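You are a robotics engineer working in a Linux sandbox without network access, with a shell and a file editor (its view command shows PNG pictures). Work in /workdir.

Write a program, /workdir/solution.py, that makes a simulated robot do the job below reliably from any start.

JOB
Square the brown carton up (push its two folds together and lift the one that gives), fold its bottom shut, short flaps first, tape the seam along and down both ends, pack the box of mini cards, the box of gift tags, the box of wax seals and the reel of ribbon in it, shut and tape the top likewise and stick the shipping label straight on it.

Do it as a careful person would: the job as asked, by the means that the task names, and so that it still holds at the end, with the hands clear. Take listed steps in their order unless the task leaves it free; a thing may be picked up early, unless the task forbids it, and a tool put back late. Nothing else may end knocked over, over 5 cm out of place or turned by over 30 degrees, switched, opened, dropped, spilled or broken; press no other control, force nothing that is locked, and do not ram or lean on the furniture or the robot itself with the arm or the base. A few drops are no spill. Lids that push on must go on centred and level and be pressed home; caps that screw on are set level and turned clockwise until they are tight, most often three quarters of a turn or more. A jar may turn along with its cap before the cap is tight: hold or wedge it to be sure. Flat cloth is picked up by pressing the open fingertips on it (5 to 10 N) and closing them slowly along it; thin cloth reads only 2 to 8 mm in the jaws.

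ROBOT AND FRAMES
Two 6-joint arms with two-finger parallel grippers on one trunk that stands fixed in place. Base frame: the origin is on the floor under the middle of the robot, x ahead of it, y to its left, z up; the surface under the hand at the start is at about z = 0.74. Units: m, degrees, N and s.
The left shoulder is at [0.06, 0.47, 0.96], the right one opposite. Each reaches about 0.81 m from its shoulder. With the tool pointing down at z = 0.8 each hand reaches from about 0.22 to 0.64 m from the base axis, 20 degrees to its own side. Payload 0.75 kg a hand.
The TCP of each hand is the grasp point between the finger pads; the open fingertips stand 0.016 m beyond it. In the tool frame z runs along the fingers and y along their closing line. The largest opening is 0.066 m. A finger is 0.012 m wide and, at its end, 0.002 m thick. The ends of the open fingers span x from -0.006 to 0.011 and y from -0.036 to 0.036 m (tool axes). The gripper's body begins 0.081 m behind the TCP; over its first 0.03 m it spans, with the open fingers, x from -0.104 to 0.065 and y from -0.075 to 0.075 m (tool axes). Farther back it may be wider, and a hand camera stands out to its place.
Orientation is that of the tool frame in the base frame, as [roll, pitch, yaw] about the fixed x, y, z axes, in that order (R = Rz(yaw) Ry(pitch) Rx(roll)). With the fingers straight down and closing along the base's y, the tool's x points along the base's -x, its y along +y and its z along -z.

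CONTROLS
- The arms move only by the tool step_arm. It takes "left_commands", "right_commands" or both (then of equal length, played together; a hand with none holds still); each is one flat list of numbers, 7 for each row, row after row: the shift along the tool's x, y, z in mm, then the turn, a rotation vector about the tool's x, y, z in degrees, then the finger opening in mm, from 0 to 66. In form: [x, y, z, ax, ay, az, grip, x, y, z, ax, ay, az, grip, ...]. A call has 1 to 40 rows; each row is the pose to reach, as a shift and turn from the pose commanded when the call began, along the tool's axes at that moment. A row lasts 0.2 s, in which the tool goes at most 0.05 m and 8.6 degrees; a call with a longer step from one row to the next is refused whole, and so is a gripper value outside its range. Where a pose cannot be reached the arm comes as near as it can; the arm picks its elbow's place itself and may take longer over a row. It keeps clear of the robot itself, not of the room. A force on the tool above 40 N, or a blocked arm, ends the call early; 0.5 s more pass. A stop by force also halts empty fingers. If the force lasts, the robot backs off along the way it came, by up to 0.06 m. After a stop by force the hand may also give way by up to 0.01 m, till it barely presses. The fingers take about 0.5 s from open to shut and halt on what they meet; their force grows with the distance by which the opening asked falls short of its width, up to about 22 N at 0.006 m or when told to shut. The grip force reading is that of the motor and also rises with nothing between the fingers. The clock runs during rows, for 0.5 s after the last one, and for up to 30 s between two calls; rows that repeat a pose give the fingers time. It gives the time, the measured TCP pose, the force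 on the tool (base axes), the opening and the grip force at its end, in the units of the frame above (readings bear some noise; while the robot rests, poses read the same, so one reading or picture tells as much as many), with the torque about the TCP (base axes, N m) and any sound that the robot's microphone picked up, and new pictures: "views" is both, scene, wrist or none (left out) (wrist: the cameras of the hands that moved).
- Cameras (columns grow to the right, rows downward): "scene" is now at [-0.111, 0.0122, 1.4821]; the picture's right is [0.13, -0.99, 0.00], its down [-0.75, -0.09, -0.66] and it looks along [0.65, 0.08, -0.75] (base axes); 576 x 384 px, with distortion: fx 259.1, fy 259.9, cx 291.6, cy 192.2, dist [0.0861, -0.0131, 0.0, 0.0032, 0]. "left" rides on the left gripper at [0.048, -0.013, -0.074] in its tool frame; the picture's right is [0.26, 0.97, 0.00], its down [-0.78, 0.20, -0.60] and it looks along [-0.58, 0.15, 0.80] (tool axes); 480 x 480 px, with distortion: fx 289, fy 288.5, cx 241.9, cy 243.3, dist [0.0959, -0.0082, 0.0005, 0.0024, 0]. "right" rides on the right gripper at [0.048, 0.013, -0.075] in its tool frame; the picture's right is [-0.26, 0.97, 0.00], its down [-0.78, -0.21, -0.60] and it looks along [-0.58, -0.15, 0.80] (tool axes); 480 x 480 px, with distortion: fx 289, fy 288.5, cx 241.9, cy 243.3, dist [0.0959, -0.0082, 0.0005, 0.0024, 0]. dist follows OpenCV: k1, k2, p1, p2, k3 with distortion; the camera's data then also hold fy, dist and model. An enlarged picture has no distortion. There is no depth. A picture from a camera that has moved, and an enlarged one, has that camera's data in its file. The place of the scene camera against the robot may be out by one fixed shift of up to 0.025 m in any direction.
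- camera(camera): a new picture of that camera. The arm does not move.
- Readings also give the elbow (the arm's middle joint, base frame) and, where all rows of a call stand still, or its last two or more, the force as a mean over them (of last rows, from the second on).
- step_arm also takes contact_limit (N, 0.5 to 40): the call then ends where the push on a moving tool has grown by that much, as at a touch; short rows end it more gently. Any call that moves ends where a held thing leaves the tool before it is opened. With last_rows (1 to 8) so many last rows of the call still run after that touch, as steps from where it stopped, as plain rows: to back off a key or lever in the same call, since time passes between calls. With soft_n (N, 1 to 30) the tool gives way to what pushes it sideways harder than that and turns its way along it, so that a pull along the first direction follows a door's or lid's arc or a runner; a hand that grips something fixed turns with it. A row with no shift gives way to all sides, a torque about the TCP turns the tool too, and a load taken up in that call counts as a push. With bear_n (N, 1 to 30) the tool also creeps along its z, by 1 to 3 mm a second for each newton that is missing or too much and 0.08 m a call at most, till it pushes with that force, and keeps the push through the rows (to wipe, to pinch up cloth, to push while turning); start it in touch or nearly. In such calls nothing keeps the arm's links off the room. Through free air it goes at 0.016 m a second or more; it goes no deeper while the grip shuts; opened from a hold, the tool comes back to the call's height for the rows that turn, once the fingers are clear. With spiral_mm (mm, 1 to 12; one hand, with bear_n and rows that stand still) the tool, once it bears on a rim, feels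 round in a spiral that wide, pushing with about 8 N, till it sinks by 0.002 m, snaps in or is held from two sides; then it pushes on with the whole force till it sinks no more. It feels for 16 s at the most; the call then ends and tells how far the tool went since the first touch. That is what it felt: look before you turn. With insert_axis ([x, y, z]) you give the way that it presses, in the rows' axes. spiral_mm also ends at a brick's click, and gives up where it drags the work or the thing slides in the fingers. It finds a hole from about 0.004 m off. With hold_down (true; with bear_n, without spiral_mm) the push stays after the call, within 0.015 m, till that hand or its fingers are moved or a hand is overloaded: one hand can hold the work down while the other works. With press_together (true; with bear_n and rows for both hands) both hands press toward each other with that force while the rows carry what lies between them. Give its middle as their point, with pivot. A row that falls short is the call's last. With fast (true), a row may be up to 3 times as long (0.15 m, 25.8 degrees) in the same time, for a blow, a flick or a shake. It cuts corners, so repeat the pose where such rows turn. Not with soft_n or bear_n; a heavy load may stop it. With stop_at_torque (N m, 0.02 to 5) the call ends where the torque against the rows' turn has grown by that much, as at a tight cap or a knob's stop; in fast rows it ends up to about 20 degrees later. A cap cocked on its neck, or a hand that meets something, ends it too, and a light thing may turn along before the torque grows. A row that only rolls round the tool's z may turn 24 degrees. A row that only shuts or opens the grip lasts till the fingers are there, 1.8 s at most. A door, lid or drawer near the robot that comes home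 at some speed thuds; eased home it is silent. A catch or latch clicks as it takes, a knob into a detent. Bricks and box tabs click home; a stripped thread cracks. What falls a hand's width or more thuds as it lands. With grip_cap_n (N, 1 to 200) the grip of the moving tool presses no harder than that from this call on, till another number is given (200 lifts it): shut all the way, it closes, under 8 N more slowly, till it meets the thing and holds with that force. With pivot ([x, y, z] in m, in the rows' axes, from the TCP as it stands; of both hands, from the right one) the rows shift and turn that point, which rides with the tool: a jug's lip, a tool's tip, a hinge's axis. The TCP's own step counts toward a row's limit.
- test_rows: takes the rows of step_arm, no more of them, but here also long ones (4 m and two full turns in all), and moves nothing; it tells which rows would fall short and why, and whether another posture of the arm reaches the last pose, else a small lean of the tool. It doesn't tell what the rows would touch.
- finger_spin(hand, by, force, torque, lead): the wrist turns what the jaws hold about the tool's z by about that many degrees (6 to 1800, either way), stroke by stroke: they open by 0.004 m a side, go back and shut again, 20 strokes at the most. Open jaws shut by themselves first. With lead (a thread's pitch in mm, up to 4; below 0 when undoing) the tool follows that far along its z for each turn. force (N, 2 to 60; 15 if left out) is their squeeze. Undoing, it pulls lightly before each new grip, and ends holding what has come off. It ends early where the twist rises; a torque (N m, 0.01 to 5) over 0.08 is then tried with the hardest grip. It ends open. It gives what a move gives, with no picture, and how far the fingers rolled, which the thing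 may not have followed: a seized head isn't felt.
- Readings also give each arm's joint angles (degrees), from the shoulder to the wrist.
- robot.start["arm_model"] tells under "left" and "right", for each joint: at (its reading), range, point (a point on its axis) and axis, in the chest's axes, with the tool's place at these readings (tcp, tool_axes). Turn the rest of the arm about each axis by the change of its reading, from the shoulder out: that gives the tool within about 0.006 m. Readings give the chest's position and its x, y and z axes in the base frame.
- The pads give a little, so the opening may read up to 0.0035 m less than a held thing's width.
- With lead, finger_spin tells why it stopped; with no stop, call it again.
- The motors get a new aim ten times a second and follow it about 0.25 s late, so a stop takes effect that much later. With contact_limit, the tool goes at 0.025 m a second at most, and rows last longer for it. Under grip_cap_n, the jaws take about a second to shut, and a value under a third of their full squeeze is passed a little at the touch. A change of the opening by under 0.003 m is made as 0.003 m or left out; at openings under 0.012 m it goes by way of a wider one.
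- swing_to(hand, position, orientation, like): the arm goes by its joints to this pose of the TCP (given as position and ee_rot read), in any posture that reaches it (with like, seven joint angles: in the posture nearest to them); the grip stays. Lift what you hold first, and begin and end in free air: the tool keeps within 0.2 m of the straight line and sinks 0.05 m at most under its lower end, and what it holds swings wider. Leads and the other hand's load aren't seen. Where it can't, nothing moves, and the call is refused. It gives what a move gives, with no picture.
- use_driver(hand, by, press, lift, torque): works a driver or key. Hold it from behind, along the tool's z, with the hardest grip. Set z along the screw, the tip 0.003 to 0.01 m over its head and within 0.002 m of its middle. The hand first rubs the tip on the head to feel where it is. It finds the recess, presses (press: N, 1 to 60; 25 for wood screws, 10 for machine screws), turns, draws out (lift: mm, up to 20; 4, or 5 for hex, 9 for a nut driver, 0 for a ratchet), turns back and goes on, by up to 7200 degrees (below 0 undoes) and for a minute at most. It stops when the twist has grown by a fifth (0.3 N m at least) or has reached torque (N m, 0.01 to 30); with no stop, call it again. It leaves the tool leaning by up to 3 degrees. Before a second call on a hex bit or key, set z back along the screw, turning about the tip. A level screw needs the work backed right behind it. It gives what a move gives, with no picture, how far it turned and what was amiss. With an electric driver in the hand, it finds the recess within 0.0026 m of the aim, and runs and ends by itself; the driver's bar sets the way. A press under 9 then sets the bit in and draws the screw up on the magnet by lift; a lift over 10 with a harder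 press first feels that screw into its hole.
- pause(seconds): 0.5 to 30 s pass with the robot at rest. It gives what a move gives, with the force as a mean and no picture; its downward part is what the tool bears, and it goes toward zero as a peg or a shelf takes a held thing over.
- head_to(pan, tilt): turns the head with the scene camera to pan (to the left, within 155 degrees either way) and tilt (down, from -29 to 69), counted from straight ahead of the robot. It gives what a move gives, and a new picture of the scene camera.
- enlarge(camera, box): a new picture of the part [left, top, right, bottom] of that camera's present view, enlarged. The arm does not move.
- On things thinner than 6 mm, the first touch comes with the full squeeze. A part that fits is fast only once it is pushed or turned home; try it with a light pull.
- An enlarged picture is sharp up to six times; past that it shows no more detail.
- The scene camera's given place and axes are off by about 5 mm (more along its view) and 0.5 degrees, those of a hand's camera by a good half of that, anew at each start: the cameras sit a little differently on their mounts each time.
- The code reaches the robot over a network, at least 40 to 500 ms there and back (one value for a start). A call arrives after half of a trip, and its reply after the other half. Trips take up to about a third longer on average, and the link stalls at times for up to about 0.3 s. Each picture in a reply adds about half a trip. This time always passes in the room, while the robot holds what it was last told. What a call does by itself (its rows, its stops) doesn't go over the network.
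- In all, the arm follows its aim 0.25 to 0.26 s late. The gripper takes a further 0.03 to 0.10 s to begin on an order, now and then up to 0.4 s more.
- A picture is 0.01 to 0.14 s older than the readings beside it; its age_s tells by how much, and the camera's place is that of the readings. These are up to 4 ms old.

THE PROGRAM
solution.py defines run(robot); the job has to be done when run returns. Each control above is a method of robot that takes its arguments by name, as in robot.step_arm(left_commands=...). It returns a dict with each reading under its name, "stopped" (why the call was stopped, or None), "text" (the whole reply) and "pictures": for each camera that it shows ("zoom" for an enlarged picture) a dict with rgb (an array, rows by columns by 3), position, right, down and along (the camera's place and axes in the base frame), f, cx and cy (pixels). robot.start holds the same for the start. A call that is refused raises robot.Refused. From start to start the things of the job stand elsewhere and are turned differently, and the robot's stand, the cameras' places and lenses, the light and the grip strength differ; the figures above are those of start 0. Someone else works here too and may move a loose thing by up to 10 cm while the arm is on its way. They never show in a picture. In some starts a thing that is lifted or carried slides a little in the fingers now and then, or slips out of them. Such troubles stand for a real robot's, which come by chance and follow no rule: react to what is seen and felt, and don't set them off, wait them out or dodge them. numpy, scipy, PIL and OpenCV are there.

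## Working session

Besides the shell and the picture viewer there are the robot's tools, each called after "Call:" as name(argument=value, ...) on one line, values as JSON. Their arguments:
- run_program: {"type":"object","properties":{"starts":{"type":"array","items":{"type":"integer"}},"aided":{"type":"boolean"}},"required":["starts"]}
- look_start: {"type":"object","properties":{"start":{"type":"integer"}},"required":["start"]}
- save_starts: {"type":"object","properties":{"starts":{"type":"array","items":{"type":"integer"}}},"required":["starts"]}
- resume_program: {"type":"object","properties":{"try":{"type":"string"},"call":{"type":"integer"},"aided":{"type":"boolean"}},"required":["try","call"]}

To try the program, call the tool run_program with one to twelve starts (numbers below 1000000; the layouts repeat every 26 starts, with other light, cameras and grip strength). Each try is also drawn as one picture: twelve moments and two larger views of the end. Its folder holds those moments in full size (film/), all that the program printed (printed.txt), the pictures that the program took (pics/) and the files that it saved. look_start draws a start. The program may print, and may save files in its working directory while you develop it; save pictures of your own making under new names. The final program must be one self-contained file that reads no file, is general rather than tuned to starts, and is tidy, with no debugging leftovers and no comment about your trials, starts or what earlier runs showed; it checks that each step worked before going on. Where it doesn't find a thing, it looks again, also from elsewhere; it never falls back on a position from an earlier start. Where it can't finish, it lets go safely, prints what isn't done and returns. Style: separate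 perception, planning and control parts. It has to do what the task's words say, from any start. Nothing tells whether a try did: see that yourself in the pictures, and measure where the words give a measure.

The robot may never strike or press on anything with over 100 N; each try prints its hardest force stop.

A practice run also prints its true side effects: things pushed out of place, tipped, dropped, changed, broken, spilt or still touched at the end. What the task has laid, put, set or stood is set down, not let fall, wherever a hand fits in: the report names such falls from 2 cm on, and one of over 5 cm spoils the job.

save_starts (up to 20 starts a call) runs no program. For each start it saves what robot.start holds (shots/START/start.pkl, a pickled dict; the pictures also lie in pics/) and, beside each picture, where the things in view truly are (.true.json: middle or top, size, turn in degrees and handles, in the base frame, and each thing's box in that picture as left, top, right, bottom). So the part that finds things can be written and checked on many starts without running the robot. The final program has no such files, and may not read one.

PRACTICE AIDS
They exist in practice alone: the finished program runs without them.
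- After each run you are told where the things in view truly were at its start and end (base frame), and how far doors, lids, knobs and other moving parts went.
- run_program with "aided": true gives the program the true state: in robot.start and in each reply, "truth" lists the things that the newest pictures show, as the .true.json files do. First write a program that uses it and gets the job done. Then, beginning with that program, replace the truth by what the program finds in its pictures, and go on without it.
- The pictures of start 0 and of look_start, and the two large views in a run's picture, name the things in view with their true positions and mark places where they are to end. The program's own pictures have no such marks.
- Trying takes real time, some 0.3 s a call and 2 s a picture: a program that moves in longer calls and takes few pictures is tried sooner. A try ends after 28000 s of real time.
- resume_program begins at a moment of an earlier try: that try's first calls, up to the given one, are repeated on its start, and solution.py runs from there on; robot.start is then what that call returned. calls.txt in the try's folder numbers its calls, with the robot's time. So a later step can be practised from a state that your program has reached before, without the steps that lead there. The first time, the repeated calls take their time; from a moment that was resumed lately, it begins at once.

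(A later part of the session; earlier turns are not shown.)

```bash
cd /workdir; cat dev/plan.py
```

```text
HAND_CAMERA = {s: Pose(vec(0.048, 0.013 * SIGN[s], -0.074), tool_axes(vec(-0.58, -0.15 * SIGN[s], 0.8), x=vec(-0.26 * SIGN[s], 0.97, 0)))
               for s in SIDES}


def parked(side):
    return Pose(vec(0.25, -0.42 * SIGN[side], 1.1), pointing(90, 15 * SIGN[side]))


def toward(side, point):
    """The azimuth from an arm's shoulder to a point."""
    return bearing(point - SHOULDER[side])


def camera_on(side, point, R, distance):
    """The hand's pose, turned as R, from which its camera looks at a point."""
    return Pose(point - R @ (HAND_CAMERA[side] @ (distance * Z)), R)


def calibration_poses(side, middle, count=8):
    """Poses that look at the flat carton with the wrist's joints as different as can be."""
    options = []
    distance = np.clip(norm(middle - SHOULDER[side]) - 0.38, 0.33, 0.44)
    for pitch, turn, roll in itertools.product((30, 50, 70, 90, 108), range(-60, 61, 20), range(-150, 151, 30)):
        pose = camera_on(side, middle, pointing(pitch, toward(side, middle) + turn, roll), distance)
        q = solve(side, pose)
        if (pose.R @ HAND_CAMERA[side].R)[2, 2] < -0.64 and pose.p[2] > 0.92 and pose.p[0] > 0.25 and abs(q[3]) < 100 \
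                and q[4] > 15 and slack(side, pose) > 20:
            options.append((q[3:] * (1, 2, 0.6), pose))
    chosen = options[:1]
    while len(chosen) < min(count, len(options)):
        chosen.append(max(options, key=lambda o: min(norm(o[0] - c[0]) for c in chosen)))
    return [pose for _, pose in sorted(chosen, key=lambda c: c[0][2])]


SITE, TAPING_SITE, PACKING_SITE = vec(0.355, -0.04, -51.0), vec(0.365, -0.042, -48.5), vec(0.352, 0.0, -50.0)
WIDEST, FACE = 134, 0.126


def stop_pose(front, back, lift, pitch):
    """The left fingertips, by their lower edge, at the near fold of the lying carton; front is the frame of its front wall."""
    R = pointing(pitch, yaw_of(front))
    return tip_at(front @ vec(-LONG / 2 - 0.012 - back, 0, lift) - TIP_HALF * R[:, 0], R)


def fold_pose(front, rise, push, lift=0.0):
    """The right fingertips, by their upper edge, on the far fold of the flat carton, which is raised about its near fold."""
    R = pointing(66, yaw_of(front) + 180)
    edge = -LONG / 2 * X + rot(Y, -rise) @ vec(LONG + SHORT + 0.002 - push, 0, 0.008 + lift)
    return tip_at(front @ edge + TIP_HALF * R[:, 0], R)


def lift_pose(front, angle, radius=FACE):
    """The right fingertips, by their upper edge, on the wall that rises, or pressing its fold toward its foot."""
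    R = pointing(66, yaw_of(front) + 180)
    return tip_at(front @ vec(LONG / 2 + radius * cos(angle), 0, CARD + radius * sin(angle)) + TIP_HALF * R[:, 0], R)


def radius_of(front, hand):
    """How far the upper edge of the right fingertips is from the foot of the wall that rises."""
    return norm((front.inv() @ (hand @ (TIP - TIP_HALF * X)) - vec(LONG / 2, 0, CARD))[::2])


def flap_pinch(carton, skew, back, bend):
    """The left hand on the back bottom flap, which it bends outward."""
    hinge = carton @ Pose(vec(-0.015, -SHORT / 2 - CARD / 2, -DEEP / 2), rot(X, -bend))
    R = tool_axes(vec(sin(skew), 0, cos(skew)), x=Z)
    return hinge @ Pose(-0.057 * Z - back * R[:, 2], R)


def pinch_ways(poses):
    """The left hand's ways to the flap, with the carton through these poses, and down and away from it."""
    def ways(skew):
        return ([flap_pinch(poses[0], skew, 0.06, 22).shifted(0.13 * Z), flap_pinch(poses[0], skew, 0.05, 20)],
                [flap_pinch(pose, skew, 0, 14 - 1.4 * i) for i, pose in enumerate(poses)],
                [flap_pinch(poses[-1], skew, back, 0).shifted(-0.041 * Z) for back in (0, 0.04, 0.11)])
    return max(map(ways, (32, 22, 14)), key=lambda option: min(comfort('left', *option[0], *option[1]), 12))


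def standing_up(start, site):
    """The carton's poses from lying to hanging upside down a little above the site."""
    end = Pose(vec(*site[:2], TABLE + DEEP / 2 + FLAP), rot(Z, site[2]) @ rot(X, 180))
    poses = []
    for t in np.linspace(0, 1, 11):
        pose = Pose(start.p + t * (end.p - start.p), rot(Z, t * wrap(site[2] - yaw_of(start))) @ start.R @ rot(X, -90 * t))
        pose.p[2] = TABLE + 0.073 * cos(90 * t) + 0.1205 * sin(90 * t) + 0.04 * min(1, 4 * t)
        poses.append(pose)
    return poses


def short_flap_pose(rim, side, angle, radius=0.052, gap=0.004):
    """A fingertip on the outside of a short flap; rim is the frame of the carton's upper rim, with x along the seam."""
    inward = -SIGN[side] * X
    point = -inward * LONG / 2 + (radius * cos(angle) + gap * sin(angle) - 0.009) * Z + (radius * sin(angle) - gap * cos(angle)) * inward
    return rim @ tip_at(point, pointing(32, 90 + 90 * SIGN[side]))


def pliers_pose(rim, side, up):
    """The open jaws over a short wall and its flap."""
    options = [rim @ tip_at(vec(SIGN[side] * (LONG / 2 - 0.008), -0.012 * way, up - CARD), tool_axes(vec(0, -way * sin(3), -cos(3)), x=way * Y))
               for way in (1, -1)]
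    return min(options, key=lambda pose: abs(solve(side, pose)[5]))


LONG_FOLD = {'left': ((0.014, 0.052), (0.034, 0.046), (0.044, 0.036), (0.048, 0.02), (0.048, 0.0)),
             'right': ((0.012, 0.052), (0.03, 0.046), (0.039, 0.034), (0.04, 0.016), (0.038, -0.002))}


def long_flap_pose(rim, side, inward, up):
    """A fingertip on the outside of a long flap, so far inward of and above its hinge."""
    return rim @ tip_at(vec(0, -SIGN[side] * (SHORT / 2 - inward), up), pointing(35, {'left': -65, 'right': 90}[side]))


def long_flap_way(rim, side, angle):
    """A fingertip's way from above to the outside of a long flap that leans by angle, and round with it until it lies flat."""
    arc = [(0.09, 0.02, angle), (0.056, 0.016, angle)] + [(0.054, 0.005, a) for a in np.linspace(angle, 0, 4)]
    steps = [(radius * sin(a) - gap * cos(a), radius * cos(a) + gap * sin(a)) for radius, gap, a in arc]
    return [long_flap_pose(rim, side, *step) for step in [(steps[0][0] - 0.015, 0.14), *steps, *LONG_FOLD[side]]]


def gun_pose(rim, along, up, lean=3.0, across=0.0, turn=0.0, cant=0.0, bend=0.0):
    """The tape gun with its roller's axle at this place over the seam, and its handle leaning ahead.

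    With bend it is turned further about its handle, which presses the roller ahead."""
    x = -(cos(lean) * Z + sin(lean) * X)
    R = rot(Z, turn) @ rot(X, cant) @ np.column_stack([x, np.cross(Y, x), Y])
    return rim @ Pose(vec(along, across, up + CARD) - R @ ROLLER, R) @ Pose(np.zeros(3)).turned(Z, -bend, HANDLE)


def far_wall_view(rim):
    return camera_on('right', rim @ vec(LONG / 2 + CARD, 0, -0.04), pointing(58, yaw_of(rim) + 150), 0.2)


def hold_pose(rim, along, across, up, turn=-62):
    """The left fingertips on the shut long flaps."""
    return rim @ tip_at(vec(along, across, up + CARD + 0.005), pointing(33, turn))


PINCH = 0.01 * Z


def gun_lifted(gun, rise, pitch, held=vec(-0.076, HANDLE[1], -0.005)):
    """The hand on a point of the lying gun's handle, when that is raised about the gun's nose by so many degrees."""
    raised = Pose(np.zeros(3)).turned(Y, rise, vec(ROLLER[0], HANDLE[1], -0.025))
    return gun @ Pose(raised @ held, pointing(pitch, 0)) @ Pose(-PINCH)


def gun_shown(pitch):
    """The hand that shows the hanging gun to the scene camera."""
    return Pose(vec(0.42, -0.32, 1.14), pointing(pitch, 55))


AXLE = 0.012 * Z


def turning_over(rim):
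    """The carton's poses from standing upside down to standing upright on the packing site, turned about a line through its short walls."""
    start, aside, site = vec(*rim.p[:2], yaw_of(rim)), vec(0.375, -0.01, -82), PACKING_SITE + (0.01, 0.003, 2)
    steps = [(start, 0, 0.1085), (start, 0, 0.135), (aside, 0, 0.14)] \
        + [(aside, angle, np.interp(angle, (0, 40, 100, 180), (0.14, 0.155, 0.145, 0.11))) for angle in range(10, 181, 10)] \
        + [(site, 180, 0.09), (site, 180, 0.064)]
    return [Pose(vec(*place[:2], TABLE + height), rot(Z, place[2]) @ rot(X, 180 - angle)) @ Pose(-AXLE) for place, angle, height in steps]


def moving_over(rim, site):
    """The standing carton's poses from its place to a site."""
    start, end = rim.shifted(-DEEP / 2 * Z), level(*site[:2], rim.p[2] - DEEP / 2, site[2])
    return [start, start.shifted(0.014 * Z), end.shifted(0.014 * Z), end]


def wall_pose(carton, corner, side, gap, steep):
    """The left fingertip as a pivot on one short wall, or both right fingertips on the other, turning with the carton."""
    point = carton @ (AXLE + SIGN[side] * (LONG / 2 + CARD + gap) * X)
    if side == 'left':
        R = pointing(33, yaw_of(carton) - np.interp(yaw_of(carton), (-82, -48), (14, 36)))
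        return tip_at(point + TIP_HALF * R[:, 0], R)
    lean = steep * carton.R[2, 2]
    R = carton.R @ rot(Z, 90 - corner) @ tool_axes(vec(-cos(lean), 0, -sin(lean)), x=-Z)
    return tip_at(point + TIP_HALF * abs(sin(lean)) * carton.R[:, 0], R)


def wall_ways(side, poses, corner, wide):
    """A hand's ways down to a short wall from so wide of it, with the carton through these poses, and up again."""
    def ways(steep):
        come, leave = ([wall_pose(pose, corner, side, gap, steep).shifted(up * Z) for gap, up in ((wide, 0.12), (wide - 0.01, 0.04), (0.016, 0))]
                       for pose in (poses[0], poses[-1]))
        return come, [wall_pose(pose, corner, side, -0.012, steep) for pose in poses], leave[::-1]
    return max(map(ways, (42, 52, 62)), key=lambda option: min(slack(side, *sum(option, [])[1:-1]), 8))


def spread_pose(rim, side, long, angle, gap=0.005, radius=0.05):
    """A fingertip on the inside of a short or long flap that leans outward by angle."""
    out = SIGN[side] * (-Y if long else X)
    point = out * (SHORT if long else LONG) / 2 + rot(np.cross(Z, out), angle) @ (radius * Z - gap * out)
    pitch, turn = {'left': ((68, 0), (62, -20)), 'right': ((68, 180), (62, 90))}[side][long]
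    return rim @ tip_at(point, pointing(pitch, turn))


def block(pose, length, width, height):
    """An obstacle that stands on the table under a pose."""
    return level(*pose.p[:2], TABLE, yaw_of(pose)), vec(length / 2, width / 2, height)


DECK = block(Pose(np.zeros(3)), 0.4, 2, 0.095)


def good_block(name, top):
    return block(top, *GOODS[name][0] * ((0.9, 0.9, 1) if name == REEL else 1))


def tool_blocks(gun, label):
    """The tape gun and the label's feeder."""
    return [block(gun @ Pose(HANDLE), 0.134, 0.024, 0.046), block(gun @ Pose(0.067 * X), 0.174, 0.125, 0.058),
            block(label @ Pose(0.021 * X), 0.142, 0.12, 0.076)]


def open_carton_blocks(rim):
    return [block(rim, LONG + 0.09, SHORT, 0.165), block(rim, LONG, SHORT + 0.13, 0.15)]


def outline(pose, half):
    """Points round the foot of a block."""
    t, one = np.linspace(-1, 1, 13), np.ones(13)
    return pose @ (np.column_stack([np.r_[t, t, one, -one], np.r_[one, -one, t, t], np.zeros(52)]) * half)


def gaps(points, blocks):
    """The distance from each point to the nearest block."""
    return np.min([norm(np.maximum(np.abs(pose.inv() @ points) - half, 0)) for pose, half in blocks], 0)


def clearance(pose, blocks):
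    """How far an open hand is from the blocks, taking its fingers, rail and cameras as balls."""
    balls = np.array([(0.0025 - 0.007 * t, s * (0.034 + 0.012 * t), 0.013 - 0.09 * t, 0.003 + 0.015 * t)
                      for t in np.linspace(0, 1, 8) for s in (1, -1)] + [(0.004, y, -0.095, 0.022) for y in np.linspace(-0.058, 0.058, 5)]
                     + [(-0.087, 0, -0.115, 0.026), (0.052, 0, -0.08, 0.018)])
    return (gaps(pose @ balls[:, :3], blocks) - balls[:, 3]).min()


def comfort(side, *poses):
    """Slack, in which a straight wrist counts as a limit too."""
    return min(slack(side, *poses), min(solve(side, pose)[4] for pose in poses) - 3)


def backed(pose, distance):
    return pose @ Pose(-distance * Z)


def raised(side, pose, height=0.97):
    """The pose high above this one, drawn toward the shoulder as far as reach asks."""
    pose = pose.shifted((height - pose.p[2]) * Z)
    reach = reach_of(side, pose)
    return pose.shifted(min(np.sqrt(0.58 ** 2 - reach[2] ** 2) - norm(reach[:2]), 0) * heading(bearing(reach)))


def grasp(turn, lean, cant=0):
    """The hand on a good, in the frame of the middle of the good's top."""
    return level(0, 0, -0.018, turn) @ tip_at(0.01 * sin(lean) * X, pointing(90 - lean, 0) @ rot(X, cant))


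def grasps(name, top, blocks, leans):
    """The hands and holds that can take a good, the easiest first."""
    options = []
    for side, turn, lean, cant in itertools.product(SIDES, range(0, 360, 30 if name == REEL else 180), leans, (0, -9, 9)):
        pose = top @ grasp(turn, lean, cant)
        spare = STRETCH - max(norm(reach_of(side, backed(pose, back))) for back in (0, 0.07))
        room = min(clearance(backed(pose, back), blocks) for back in (0, 0.04)) if spare > 0.012 else 0
        if room > 0.005:
            cost = abs(lean - 2) / 10 + abs(cant) / 4 + 3 * ramp(spare, 0.04, 0.012) + 3 * ramp(room, 0.02, 0.005)
            options.append((cost + abs(solve(side, pose)[5]) / 200, side, (turn, lean, cant)))
    return ((side, hold) for _, side, hold in sorted(options) if at_ease(side, top @ grasp(*hold)))


def at_ease(side, pose):
    return comfort(side, backed(pose, 0.07), pose) > 12


PACKING = dict(zip(GOODS, (  # place along and across the seam, height of what it lies on, the hand's lean along the seam and its most tilt
    (-0.024, 0, 0.006, 0, 2), (0.0395, 0, 0.005, 10, 2), (-0.002, 0.032, 0.039, 5, 20), (-0.002, -0.033, 0.039, 5, 20))))


def packing_leans(name):
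    return range(-10, PACKING[name][4] + 14, 6)


def packing_pose(rim, name, side, lean):
    """The hand that sets a good, which it holds with this lean, down in the carton."""
    along, across, floor, slant, tilt = PACKING[name]
    size, options = GOODS[name][0], []
    for way in [np.sign(across)] if across else (1, -1):
        hand = Pose(np.zeros(3), rot(Y, -slant) @ pointing(90 - np.clip(lean - 5, 2, tilt), 90 * way))
        good = hand @ grasp(0, lean).inv()
        corners = good @ (np.array(list(itertools.product((-0.5, 0.5), (-0.5, 0.5), (-1, 0)))) * size)
        middle = corners.mean(0)
        options.append(rim @ hand.shifted(vec(along - middle[0], across - middle[1], floor - DEEP - CARD - corners[:, 2].min())))
    return max(options, key=lambda pose: slack(side, pose))


def packing_grasp(name, top, blocks, rim=level(*PACKING_SITE[:2], 0, PACKING_SITE[2])):
    """The hand and hold for a good that also suit the carton's inside, or None."""
    return next(grasps(name, top, blocks + open_carton_blocks(rim), packing_leans(name)), None)


def pressing(side, points):
    """The shut fingertips along these points, as steep as reach allows; or None."""
    for pitch in range(77, 34, -3):
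        R = pointing(pitch, toward(side, points[0]))
        way = [tip_at(point - TIP_HALF * R[:, 0], R) for point in points]
        if max(norm(reach_of(side, pose)) for pose in way) < 0.575:
            return way
    return None


class Errand:
    """Plans how a good gets out of a room and to a place from which it can be packed."""

    def __init__(self, name, top, blocks, room, bare):
        self.name, self.top, self.blocks, self.room, self.bare = name, top, blocks, room, bare
        self.holds = list(grasps(name, top, blocks, range(2, 45, 6)))

    def foot(self, top):
        return outline(*good_block(self.name, top))

    def outside(self, top):
        return gaps(self.foot(top), self.room).min() > 0.018

    def packable(self, top):
        return self.outside(top) and packing_grasp(self.name, top, [b for b in self.blocks if b[1][2] > 0.02]) is not None

    def graspable(self, top):
        return not self.holds and next(grasps(self.name, top, self.blocks, range(2, 27, 6)), None) is not None

    def carry(self, wanted):
        """A hand, its hold and its pose for setting the good down on a wanted place; or None."""
        spots = []
        for x, y, turn in itertools.product(np.arange(0.25, 0.61, 0.015), np.arange(-0.3, 0.5, 0.015), range(-90, 90, 30)) if self.holds else ():
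            spot = level(x, y, self.top.p[2], turn)
            if self.bare(self.foot(spot)).min() > 0.008 and self.outside(spot):
                near = gaps(self.foot(spot), self.blocks).min()
                spots += [(0.5 * ramp(near, 0.035, 0.012) + norm(spot.p[:2] - (0.28, 0.42)), spot)] * int(near > 0.012)
        for _, spot in sorted(spots, key=lambda spot: spot[0])[:400]:
            ends = [(side, hold, spot.turned(Z, turn) @ grasp(*hold)) for side, hold in self.holds[:24] for turn in (0, 180)]
            end = next(((side, hold, pose) for side, hold, pose in ends if norm(reach_of(side, pose)) < 0.58 and abs(solve(side, pose)[5]) < 110
                        and clearance(pose, self.blocks) > 0.005 and at_ease(side, pose)), None)
            if end and wanted(spot):
                return end
        return None

    def drag(self, wanted):
        """A hand and its way for dragging the good by its top to a wanted place; or None."""
        for length, azimuth, side in itertools.product((0.04, 0.07, 0.1, 0.14, 0.19), range(0, 360, 15), SIDES):
            tops = [self.top.shifted(d * heading(azimuth)) for d in np.linspace(0, length, 6)]
            way = pressing(side, [top.p for top in tops]) if cos(azimuth - toward(side, self.top.p)) < 0.3 else None
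            if way and min(gaps(self.foot(top), self.blocks).min() for top in tops[1:]) > 0.005 and tops[-1].p[0] < 0.63 \
                    and self.bare(tops[-1].p[None]) + (length < 0.1) > 0.02 and min(clearance(pose, self.blocks) for pose in way) > -0.01 \
                    and wanted(tops[-1]) and wanted(tops[-2]):
                return side, way
        return None

    def plan(self):
        """The kind of the next move and its particulars, or None."""
        ways = [('carry', self.packable), ('drag', self.packable), ('drag', self.graspable)]
        if not self.outside(self.top):
            ways += [('carry', self.outside), ('drag', self.outside)]
        return next(((kind, move) for kind, wanted in ways for move in [getattr(self, kind)(wanted)] if move), None)


def front_of(place):
    """The frame of the flat carton's front wall."""
    return level(place[0], place[1], TABLE, place[2]) @ Pose(-SHORT / 2 * X)


def flat_block(place):
    return block(front_of(place) @ Pose(SHORT / 2 * X), LONG + SHORT + 0.005, DEEP + 2 * FLAP + 0.005, 0.012)


def working_room(way):
    """What has to be clear of goods to slide the flat carton along a way, square it at its end, and turn it over on the site."""
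    front = front_of(way[-1])
    return [flat_block(place) for place in way] + [block(front @ Pose(-0.125 * X), 0.06, 0.25, 0.1),
                                                   block(front @ Pose(-0.14 * X), 0.08, 0.11, 0.1), block(front @ Pose(vec(-0.18, -0.01, 0)), 0.16, 0.06, 0.1),
                                                   block(level(0.375, -0.01, 0, 0), 0.26, 0.24, 0.1)]


def plan_squaring(place, goods, tools):
    """The way of the flat carton to a place that suits squaring, and the goods that have to go first."""
    best, span, options = vec(0.415, -0.06, -88), vec(0.04, 0.08, 20), []
    feet = {name: outline(*good_block(name, top)) for name, top in goods.items()}
    for end in [place] + [best + span * step for step in itertools.product((-1, 0, 1), np.linspace(-1, 1, 7), np.linspace(-1, 1, 5))]:
        front, stay = front_of(end), end is place
        margin, off = 0.003 if stay else 0.012, (end - best) / span
        hands = {'left': [stop_pose(front, 0, 0, 73)], 'right': [fold_pose(front, 0, -0.015), lift_pose(front, 140)]}
        if np.abs(off).max() > 1.25 or clearance(hands['right'][0], tools) < margin or min(slack(s, *hands[s]) for s in SIDES) < 12:
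            continue
        move = vec(*(end - place)[:2], wrap(end[2] - place[2]))
        for bulge in [vec(0, 0, 0)] if stay else itertools.product((0, 0.04), (0, 0.04, 0.08), [0]):
            way = [end] if stay else [place + t * move + sin(180 * t) * vec(*bulge) for t in np.linspace(0, 1, 9)]
            edges = np.concatenate([outline(*flat_block(step)) for step in way[2:] or way])
            tight = ramp(min(gaps(edges, tools).min(), edges[:, 0].min() - 0.19), margin, -0.01)
            room = working_room(way)
            moved = [name for name, foot in feet.items() if gaps(foot, room).min() < margin]
            effort = 0.0 if stay else 0.4 + 2 * norm(move[:2]) + abs(move[2]) / 200 + 3 * norm(bulge)
            options.append((effort + 20 * tight + sum(0.6 + 3 * ramp(goods[name].p[1], 0.1, 0) for name in moved) + 0.15 * off @ off, way, moved))
    if not options:
        raise Trouble('there is no room to square the carton')
    return min(options, key=lambda option: option[0])[1:]


def plan_slide(way):
    """The ways of both hands, pressing on the flat carton, for as much of its way as one stroke can do."""
    way = [place for place in way if abs(place[2] - way[0][2]) < 55]
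    middle = (way[0][2] + way[-1][2]) / 2
    return {s: pressing(s, [vec(*place[:2], TABLE + 0.0115) - SIGN[s] * 0.1 * heading(90 + place[2] - middle) for place in way]) for s in SIDES}


def label_pinch(label, along, up):
    """The right hand, with one finger over the other, at the label on its feeder."""
    return label @ tip_at(vec(along, 0, up), pointing(22, 0, 90))


LABEL_PLACE = -0.034


def label_pose(rim, along, up):
    """The right hand that lays the label on the nearer long flap."""
    return rim @ tip_at(vec(along, LABEL_PLACE, up + CARD), pointing(25, 180, 90))


def dab_pose(rim, along, up):
    """The left fingertips on the label."""
    return rim @ tip_at(vec(along, LABEL_PLACE, up + CARD + 0.003), pointing(60, -10))
```

```bash
cd /workdir; cat dev/world.py dev/motion.py dev/eyes.py
```

```text
class World:
    """What is known of the things on the table, and the looks that keep it up to date."""

    def __init__(self, rig):
        self.rig, self.eyes = rig, Eyes(rig)
        self.goods, self.tools, self.bare = dict.fromkeys(GOODS), [], None
        self.front, self.corner = None, 0.0
        self.rim, self.upright, self.flaps = None, False, np.zeros(4)

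    def see_flat(self):
        """The flat carton's place, and the view that shows it."""
        self.rig.park()
        place = find_flat(self.eyes.scene())
        if place is None:
            raise Trouble('the flat carton is not to be seen')
        view = self.eyes.close_up(vec(*place[:2], TABLE), 0.2)
        return fit_flat(view, place)[0], view

    def fit_carton(self, build, starts, spread, favour=0.0):
        """The numbers of the carton that build makes, fitted from the best of the starts; another than the first has to be better by favour.

        With the hands out of the way, a carton that is not where it should be is looked for round about."""
        free = all(map(self.rig.is_parked, SIDES))
        starts, fits = np.array(starts, float), []
        for again in range(1 + free):
            if again:
                starts[:, :3] = search_faces(self.eyes.scene(), lambda x: build(x).faces(), starts[0])[:3]
            view = self.eyes.close_up(build(starts[0]).pose.p + 0.015 * Z, 0.18)
            fits += [fit_faces([view], lambda x: build(x).faces(), start, spread) for start in starts]
            x, share = max(fits, key=lambda fit: fit[1] + favour * (fit is fits[0]))
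            note(self, 'lying' if len(x) == 4 else 'standing', x, share, [round(float(f[1]), 2) for f in fits] * (1 < len(fits) < 5))  #D
            if share > 0.56:
                return x
        if share < (0.5 if free or len(x) == 4 else 0.4):
            raise Trouble('the carton is not as it should be')
        return x

    def see_lying(self, *corners):
        """Finds the front wall and the corner's angle of the lying carton, whose corner is near one of those given."""
        starts = [(*self.front.p[:2], yaw_of(self.front), corner) for corner in corners or (self.corner, *range(3, 110, 12))]
        x = self.fit_carton(lambda x: lying_carton(*x), starts, (0.015, 0.015, 5, 12))
        self.front, self.corner = level(x[0], x[1], TABLE, x[2]), x[3]

    def expect_standing(self, place, upright):
        self.upright, self.flaps = upright, np.zeros(4)
        self.rim = rim_of(place, upright)

    def see_standing(self, *guesses, spread=10, favour=0.0):
        """Finds the rim, the corner and the upper flaps of the standing carton, whose flaps are near one of the guesses."""
        starts = [(*self.rim.p[:2], yaw_of(self.rim), 90, *flaps) for flaps in guesses or [self.flaps]]
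        x = self.fit_carton(lambda x: standing_carton(self.upright, *x), starts, (0.015, 0.015, 6, 5) + (spread,) * 4, favour)
        self.rim, self.corner, self.flaps = rim_of(x, self.upright), x[3], x[4:]

    def see_gun(self):
        _, gun = find_gun(self.eyes.scene())
        score, gun = find_gun(self.eyes.close_up(gun.p, 0.2), gun.p)
        print('gun', round(float(score), 2), f3(gun.p[:2]), round(yaw_of(gun), 1))  #D
        if score < 0.4:
            raise Trouble('the tape gun is not to be seen')
        return gun

    def see_grip(self):
        """The hand's pose on the gun that it holds, and its angle to the handle."""
        hand = self.rig.pose('right')
        score, grip = fit_held_gun(self.eyes.close_up(hand.p - 0.09 * Z, 0.17), hand)
        print(f'#{self.rig.n} grip', round(score, 2), grip)  #D
        return grip_on_gun(*grip), grip[0]

    def see_tape(self):
        """How far the end of the tape runs down the far wall."""
        self.rig.swing('right', far_wall_view(self.rim))
        self.rig.call('pause', seconds=0.5)
        length = tape_leg(self.eyes.hand('right'), self.rim)
        self.rig.park()
        print(f'#{self.rig.n} leg', mm(length))  #D
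        return length

    def see_label(self):
        _, label = find_label(self.eyes.scene())
        score, label = find_label(self.eyes.close_up(label.p, 0.12), label.p)
        print('label', round(float(score), 2), f3(label.p[:2]), round(yaw_of(label), 1))  #D
        if score < 0.45:
            raise Trouble('the label is not to be seen on its feeder')
        return label

    def see_goods(self):
        """Finds the goods that are not packed yet, and the bare table between them."""
        self.bare = bare_table(self.eyes.scene())
        found = dict.fromkeys(self.goods, (0, None))
        for y in (0.17, -0.2):
            missing = [name for name in found if found[name][0] < 0.7]
            view = self.eyes.close_up(vec(0.45, y, TABLE), 0.28) if missing else None
            found.update({name: max(found[name], find_good(view, name), key=lambda f: f[0]) for name in missing})
        print(f'#{self.rig.n} goods', [(round(float(score), 2), f3(top.p[:2]), round(yaw_of(top))) for score, top in found.values()])  #D
        for name, (score, top) in found.items():
            if score < 0.45:
                raise Trouble('the %s is not to be seen' % name)
            self.goods[name] = top

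    def obstacles(self, name):
        return [DECK] + self.tools + [good_block(other, top) for other, top in self.goods.items() if other != name]


class Arm:
    """Turns the pose that is wanted of one arm into the pose to command, allowing for its sag and friction."""

    def __init__(self, side, pose, sent, joints):
        self.side, self.goal, self.sent, self.joints = side, pose, sent, joints
        self.trim, self.drag = Pose(np.zeros(3)), np.zeros(2)

    def aim(self, goal, zero):
        q = solve(self.side, Pose(goal.p + self.trim.p, self.trim.R @ goal.R), self.joints)
        self.drag = np.clip(self.drag + (q - self.joints)[1:3] / 0.2, -1, 1)
        self.joints = q
        elbow, wrist, tool = chain(self.side, q)
        moment = 8.1 * elbow + 11.9 * wrist + 0.81 * tool.R[:, 2] - 20 * SHOULDER[self.side]
        load = moment @ heading(SIGN[self.side] * q[0])
        lead = vec(0.55 + 0.07 * abs(load), 0.45) * self.drag - vec(0.085 * load, 0.05)
        return chain(self.side, q - zero + vec(0, *lead, 0, 0, 0))[2]


class Rig:
    """The robot, commanded and read in true poses of the base frame."""

    def __init__(self, robot):
        self.robot, self.last, self.calibration = robot, robot.start, Calibration()
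        self.arm, self.heard = {}, ''
        self.grip = {s: 1000 * self.width(s) for s in SIDES}
        for s in SIDES:
            self.restart(s)

    def restart(self, side):
        self.arm[side] = Arm(side, self.pose(side), self.reading(side), self.joints(side) + self.calibration.zero[side])

    def reading(self, side):
        return Pose(self.last[side + '_position'], Rotation.from_euler('xyz', self.last[side + '_ee_rot'], degrees=True).as_matrix())

    def pose(self, side):
        return self.calibration.correction(side, self.joints(side)) @ self.reading(side)

    def tip(self, side):
        return self.pose(side) @ TIP

    def goal(self, side):
        return self.arm[side].goal

    def joints(self, side):
        return np.delete(np.array(self.last[side + '_joint angles'], float), 2)

    def force(self, side):
        return np.array(self.last[side + '_force'], float)

    def width(self, side):
        return self.last[side + '_grip_width']

    def holds(self, side):
        return self.grip[side] == 0 and self.width(side) > 0.001

    def call(self, name, **args):
        try:
            reply = getattr(self.robot, name)(**args)
        except self.robot.Refused as refusal:
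            raise Refusal('the robot refused a move (%s)' % refusal)
        if 'left_position' in reply:
            self.last = reply
        self.heard += ' '.join(line for line in reply['text'].split('\n') if 'heard' in line)
        return reply

    def swing(self, side, pose, *then):
        """A move by the joints, through free air, into a posture that also suits the poses to follow."""
        joints = np.clip(posture(side, (pose,) + then)[1], LIMITS[:, 0] + 8, LIMITS[:, 1] - 8)
        pose = chain(side, joints)[2]
        arm = Arm(side, pose, None, joints)
        arm.drag = np.sign(arm.joints - self.arm[side].joints)[1:3]
        arm.sent = arm.aim(pose, self.calibration.zero[side])
        reply = self.call('swing_to', hand=side, position=arm.sent.p.tolist(), like=np.insert(arm.joints, 2, 0.0).tolist(),
                          orientation=Rotation.from_matrix(arm.sent.R).as_euler('xyz', degrees=True).tolist())
        self.arm[side] = arm
        self.check(reply, [side])

    def check(self, reply, sides):
        if reply['stopped'] or 'out of reach' in reply['text']:
            for s in sides:
                trim = self.arm[s].trim
                self.restart(s)
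                self.arm[s].trim = trim
            why = reply['stopped'] or 'out of reach'
            raise (Slipped if 'left the tool' in why else Stopped)('an arm was stopped: ' + why.split(';')[0])

    def play(self, tracks, **options):
        """Sends rows: tracks maps a side to a list of (pose, opening), one for each row."""
        rows, sent = [], {s: self.arm[s].sent for s in tracks}
        for s in tracks:
            self.arm[s].joints[3] = self.joints(s)[3]
        for step in zip(*tracks.values()):
            aims = {s: self.arm[s].aim(pose, self.calibration.zero[s]) for s, (pose, _) in zip(tracks, step)}
            parts = 1 + int(max(max(norm(aims[s].p - sent[s].p) / 0.047, norm(rotvec(aims[s].R @ sent[s].R.T)) / 8.2) for s in aims))
            rows += [{s: (sent[s].toward(aims[s], k / parts), *row) for s, row in zip(tracks, step)} for k in range(1, parts + 1)]
            sent = aims
        for i in range(0, len(rows), 40):
            args = {}
            for s in tracks:
                back, numbers = self.arm[s].sent.inv(), []
                for pose, _, grip in (row[s] for row in rows[i:i + 40]):
                    numbers += [*(1000 * (back @ pose).p), *rotvec((back @ pose).R), np.clip(grip, 0, 66)]
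                args[s + '_commands'] = [round(float(v), 3) for v in numbers]
            reply = self.call('step_arm', **args, **options)
            for s, row in rows[i:i + 40][-1].items():
                self.arm[s].sent, self.arm[s].goal, self.grip[s] = row
            self.check(reply, tracks)

    def go(self, ways, speed=0.18, spin=38.0, grip=None, rest=0, **options):
        """Moves hands through way points, which are reached together: ways maps a side to a pose or a list of poses."""
        ways = {s: w if isinstance(w, list) else [w] for s, w in ways.items()}
        legs = max(len(w) for w in ways.values())
        ways = {s: [self.goal(s)] + w + [w[-1]] * (legs - len(w)) for s, w in ways.items()}
        stops = []
        for i in range(legs):
            rows = np.ceil(max(max(norm(w[i + 1].p - w[i].p) / speed, norm(rotvec(w[i].R.T @ w[i + 1].R)) / spin, 1e-3) / 0.2
                               for w in ways.values()))
            stops += [(i, k / rows) for k in np.arange(1, rows + 1)]
        stops += stops[-1:] * rest
        self.play({s: [(w[i].toward(w[i + 1], t), self.grip[s] if grip is None else grip) for i, t in stops]
                   for s, w in ways.items()}, **options)

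    def settle(self, *sides, within=0.002):
        """In free air: takes what the hands still lack of their goals into the trim, and makes it up."""
        for _ in range(3):
            off = [s for s in sides if norm(self.tip(s) - self.goal(s) @ TIP) > within]
            for s in off:
                arm, now = self.arm[s], self.pose(s)
                arm.trim = Pose(arm.trim.p + 0.85 * (arm.goal.p - now.p), arm.goal.R @ now.R.T @ arm.trim.R)
            if off:
                self.go({s: self.goal(s) for s in off})

    def jaws(self, side, opening, **options):
        goal = self.goal(side)
        for _ in range(3):
            with contextlib.suppress(Slipped):
                return self.go({side: goal}, grip=opening, rest=1, **options)

    def is_parked(self, side):
        return norm(self.goal(side).p - parked(side).p) < 0.01

    def park(self, *sides):
        for s in sides or SIDES:
            if not self.is_parked(s):
                self.swing(s, parked(s))

    def withdraw(self):
        """Sets down what the hands hold, and takes them up and out of the way."""
        for s in SIDES:
            if self.holds(s):
                with contextlib.suppress(Trouble):
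                    self.go({s: self.goal(s).shifted((TABLE + 0.01 - self.tip(s)[2]) * Z)}, speed=0.025, contact_limit=14)
                with contextlib.suppress(Trouble):
                    self.jaws(s, 1000 * self.width(s) + 12)
        for s in SIDES[::-1]:
            clear = backed(self.goal(s), 0.03)
            with contextlib.suppress(Trouble):
                if clear.p[2] < 1.0:
                    self.go({s: [clear, raised(s, clear, 1.04)]}, speed=0.1)
            with contextlib.suppress(Trouble):
                self.park(s)


class Eyes:
    """Takes pictures and puts the calibration on them."""

    def __init__(self, rig):
        self.rig, self.white, self.frame = rig, None, None

    def placed(self, name, view):
        view.pose = self.rig.calibration.camera(name, view.pose, self.rig.joints(name) if name in SIDES else None)
        return view

    def scene(self):
        view = View(self.rig.call('head_to', pan=0, tilt=48)['pictures']['scene'])
        self.white, self.frame = view.white, view
        return self.placed('scene', view)

    def close_up(self, point, radius):
        """An enlarged view from the scene camera of what lies within radius of a point."""
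        (u, v), half = self.frame.project(point), max(radius * self.frame.scale(point), 32)
        height, width = self.frame.light.shape
        box = [int(max(u - 1.5 * half, 0)), int(max(v - half, 0)), int(min(u + 1.5 * half, width)), int(min(v + half, height))]
        return self.placed('scene', View(self.rig.call('enlarge', camera='scene', box=box)['pictures']['zoom'], self.white))

    def hand(self, side):
        return self.placed(side, View(self.rig.call('camera', camera=side)['pictures'][side]))
```

```bash
cd /workdir; cat dev/mm.py dev/tools.py; for s in 46 48 49 50 51 53 55 47; do echo "--- $s: $(grep turning runs/090_start$s/log.txt | cut -c1-60 | tr '\n' ' ')"; done
```

```text
#!/usr/bin/env python3
"""mm.py cols scale run item... : montage of pictures of a run (items: call numbers or globs)"""
import sys,glob,os
sys.path.insert(0,'/workdir/dev')
from PIL import Image, ImageDraw
cols=int(sys.argv[1]); sc=float(sys.argv[2]); run=sys.argv[3]
d=sorted(glob.glob('/workdir/runs/*'))[-1] if run=='-' else sorted(glob.glob(f"/workdir/runs/{int(run.split(chr(58))[0]):03d}_start{(run.split(chr(58))+[chr(42)])[1]}"))[0]
ps=[]
allp=sorted(glob.glob(d+'/pic/*.png'))
for it in sys.argv[4:]:
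    if it.isdigit(): ps+=sorted(glob.glob(f'{d}/pic/{int(it):03d}_*.png'))
    elif it[0]=='L': ps+=allp[-int(it[1:]):]
    elif '-' in it and it.replace('-','').isdigit():
        a,b=map(int,it.split('-')); ps+=[p for p in allp if a<=int(os.path.basename(p).split('_')[0])<=b]
    else: ps+=sorted(glob.glob(f'{d}/{it}'))
if not ps: print("no pictures"); sys.exit()
ims=[Image.open(p).convert('RGB') for p in ps]
h=int(384*sc); w=int(576*sc)
if all(i.width==i.height for i in ims): w=h=int(480*sc)
ims=[i.resize((min(w,int(i.width*h/i.height)),min(h,int(i.height*w/i.width))),Image.LANCZOS) for i in ims]
M=Image.new('RGB',(w*cols,h*((len(ims)+cols-1)//cols)))
for k,i in enumerate(ims):
    M.paste(i,((k%cols)*w,(k//cols)*h)); ImageDraw.Draw(M).text(((k%cols)*w+3,(k//cols)*h+3),os.path.basename(ps[k]),fill=(255,0,0))
M.save('/workdir/out/m.png'); print(d,len(ims),M.size)
import sys,json,pickle,glob
exec(''.join(open('/workdir/dev/'+f+'.py').read() for f in ('base','camera','shapes','find','plan','motion','eyes','world','job','dbg')))
print=builtins.print
def load_png(path):
    d=json.load(open(path[:-4]+'.json')); d['rgb']=cv2.imread(path)[...,::-1]; return View(d)
def rundir(n,s='*'): return sorted(glob.glob(f'/workdir/runs/{n:03d}_start{s}'))[0]
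def trace(n,s='*'): return {t['n']:t for t in pickle.load(open(rundir(n,s)+'/trace.pkl','rb'))}
def state(n,call,s='*'): return unpack(pickle.load(open(rundir(n,s)+'/state.pkl','rb'))[call])
def load(n,call,s='*'):
    """calibrated view of that call"""
    t=trace(n,s)[call]; cam=list(t['pics'])[0]; d=dict(t['pics'][cam]); d['rgb']=cv2.imread(f'{rundir(n,s)}/pic/{call:03d}_{cam}.png')[...,::-1]; st=state(n,call,s)
    v=View(d,st['eyes']['white'] if cam=='zoom' else None); name=cam if cam in SIDES else 'scene'
    v.pose=st['rig']['calibration'].camera(name,v.pose,np.delete(np.array(st['rig']['last'][name+'_joint angles'],float),2) if name in SIDES else None); v.truth=truth_of(t['reply']); return v
def rectify(v,O,ex,ey,xr,yr,res=0.0004,grid=0.01):
    xs=np.arange(xr[0],xr[1],res); ys=np.arange(yr[1],yr[0],-res)
    P=O+xs[None,:,None]*ex+ys[:,None,None]*ey
    uv=v.project(P).astype(np.float32)
    im=cv2.remap(np.ascontiguousarray(v.rgb),uv[...,0],uv[...,1],cv2.INTER_CUBIC)
    if grid:
        for gx in np.arange(np.ceil(xr[0]/grid),xr[1]/grid):
            for gy in np.arange(np.ceil(yr[0]/grid),yr[1]/grid):
                u,w=int(round((gx*grid-xr[0])/res)),int(round((yr[1]-gy*grid)/res))
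                big=gx%5==0 and gy%5==0
                cv2.circle(im,(u,w),2 if big else 0,(255,0,0) if big else (0,255,0),-1)
                if big: cv2.putText(im,f'{int(gx)},{int(gy)}',(u+2,w-2),0,0.35,(255,0,0))
    return im
def out(im,name='m'): cv2.imwrite(f'/workdir/out/{name}.png',np.ascontiguousarray(im[...,::-1]))
def draw(v,faces,im=None,col=(0,255,0),reach=0.004,k=1):
    im=np.ascontiguousarray(v.rgb).copy() if im is None else im
    if k!=1 and im.shape==v.rgb.shape: im=cv2.resize(im,None,fx=k,fy=k,interpolation=cv2.INTER_CUBIC)
    use,n,px,w,sc=match_edges(v,faces,reach); P=v.project(rim(faces)[0][use])
    for a,b,ww in zip(P,px,w):
        cv2.circle(im,tuple(np.round((a+.5)*k*4-2).astype(int)),5,col if ww>0.2 else (255,0,0),-1,cv2.LINE_AA,2)
    return im
def dots(v,pts,im=None,col=(0,255,0)):
    im=np.ascontiguousarray(v.rgb).copy() if im is None else im
    for a in v.project(np.reshape(pts,(-1,3))): cv2.circle(im,tuple(np.round(a*4).clip(-1e5,1e5).astype(int)),5,col,-1,cv2.LINE_AA,2)
    return im
def sheet(ims,cols,name='m',size=None):
    size=size or ims[0].shape[1::-1]; ims=[cv2.resize(i,size,interpolation=cv2.INTER_AREA) for i in ims]; ims+=[0*ims[0]]*(-len(ims)%cols)
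    out(np.vstack([np.hstack(ims[i:i+cols]) for i in range(0,len(ims),cols)]),name)
def layout(s):
    T={}
    for f in glob.glob(f'/workdir/shots/{s}/pics/*.true.json'): T.update({x['name']:x for x in json.load(open(f))['things']})
    return T
--- 46: #276 turning carton [0.389, -0.009, 0.897] -88.0 128 Bb=90.3 #278 turning carton [0.401, -0.01, 0.87] -80.0 65 Bb=90.3 fb #280 turning carton [0.418, -0.003, 0.748] -70.0 4 Bb=90.2 b 
--- 48: #386 turning carton [0.318, -0.031, 0.885] -77.0 180 Bb=90.4 #388 turning carton [0.297, -0.023, 0.885] -87.0 180 Bb=90.4 #390 turning carton [0.291, -0.016, 0.885] -90.0 180 Bb=90.3 
--- 49: #299 turning carton [0.26, -0.011, 0.889] -85.0 96 Bb=90.4 b #301 turning carton [0.333, 0.011, 0.978] -77.0 159 Bb=90.4  #303 turning carton [0.512, 0.025, 0.791] -77.0 90 Bb=90.3 b 
--- 50: #295 turning carton [0.23, -0.035, 0.86] -72.0 90 Bb=90.4 bw #297 turning carton [0.23, -0.035, 0.86] -72.0 90 Bb=90.4 bw #299 turning carton [0.23, -0.034, 0.86] -72.0 90 Bb=90.4 bw 
--- 51: #285 turning carton [0.384, -0.005, 0.9] -88.0 139 Bb=90.3 f #287 turning carton [0.402, -0.006, 0.872] -80.0 76 Bb=90.3  #289 turning carton [0.347, -0.009, 0.907] -110.0 153 Bb=90. 
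--- 53: #318 turning carton [0.312, -0.029, 0.885] -77.0 180 Bb=90.3 #320 turning carton [0.299, -0.021, 0.885] -85.0 180 Bb=90.3 #322 turning carton [0.293, -0.015, 0.885] -89.0 180 Bb=90.3 
--- 55: #324 turning carton [0.261, -0.016, 0.893] -85.0 98 Bb=90.3  #326 turning carton [0.337, 0.004, 0.982] -76.0 162 Bb=90.3  #328 turning carton [0.49, 0.017, 0.791] -75.0 90 Bb=90.3 bw 
--- 47: #311 turning carton [0.277, -0.005, 0.923] -84.0 112 Bb=90.3 #313 turning carton [0.384, 0.019, 0.978] -76.0 167 Bb=90.3  #315 turning carton [0.471, 0.024, 0.792] -69.0 54 Bb=90.3 b 
```

```bash
cd /workdir; cat > /tmp/turnsheet.py <<'E'
import sys,re,cv2,numpy as np,glob
run=sys.argv[1]; rows=[]
for s in sys.argv[2:]:
    d=f'/workdir/runs/{run}_start{s}'
    ns=[int(re.match(r'#(\d+)',l).group(1)) for l in open(d+'/log.txt') if re.match(r'#\d+ turning',l)][:3]
    ims=[]
    for n in ns:
        f=sorted(glob.glob(f'{d}/pic/{n:03d}_*.png'))
        im=cv2.resize(cv2.imread(f[0]),(480,320),interpolation=cv2.INTER_AREA); cv2.putText(im,f'{s} #{n}',(4,16),0,0.55,(0,0,255),2); ims.append(im)
    ims+=[0*ims[0]]*(3-len(ims)); rows.append(np.hstack(ims))
cv2.imwrite('/workdir/out/m.png',np.vstack(rows))
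E
python3 /tmp/turnsheet.py 090 46 48 49 51
```

```text
(no output)
```

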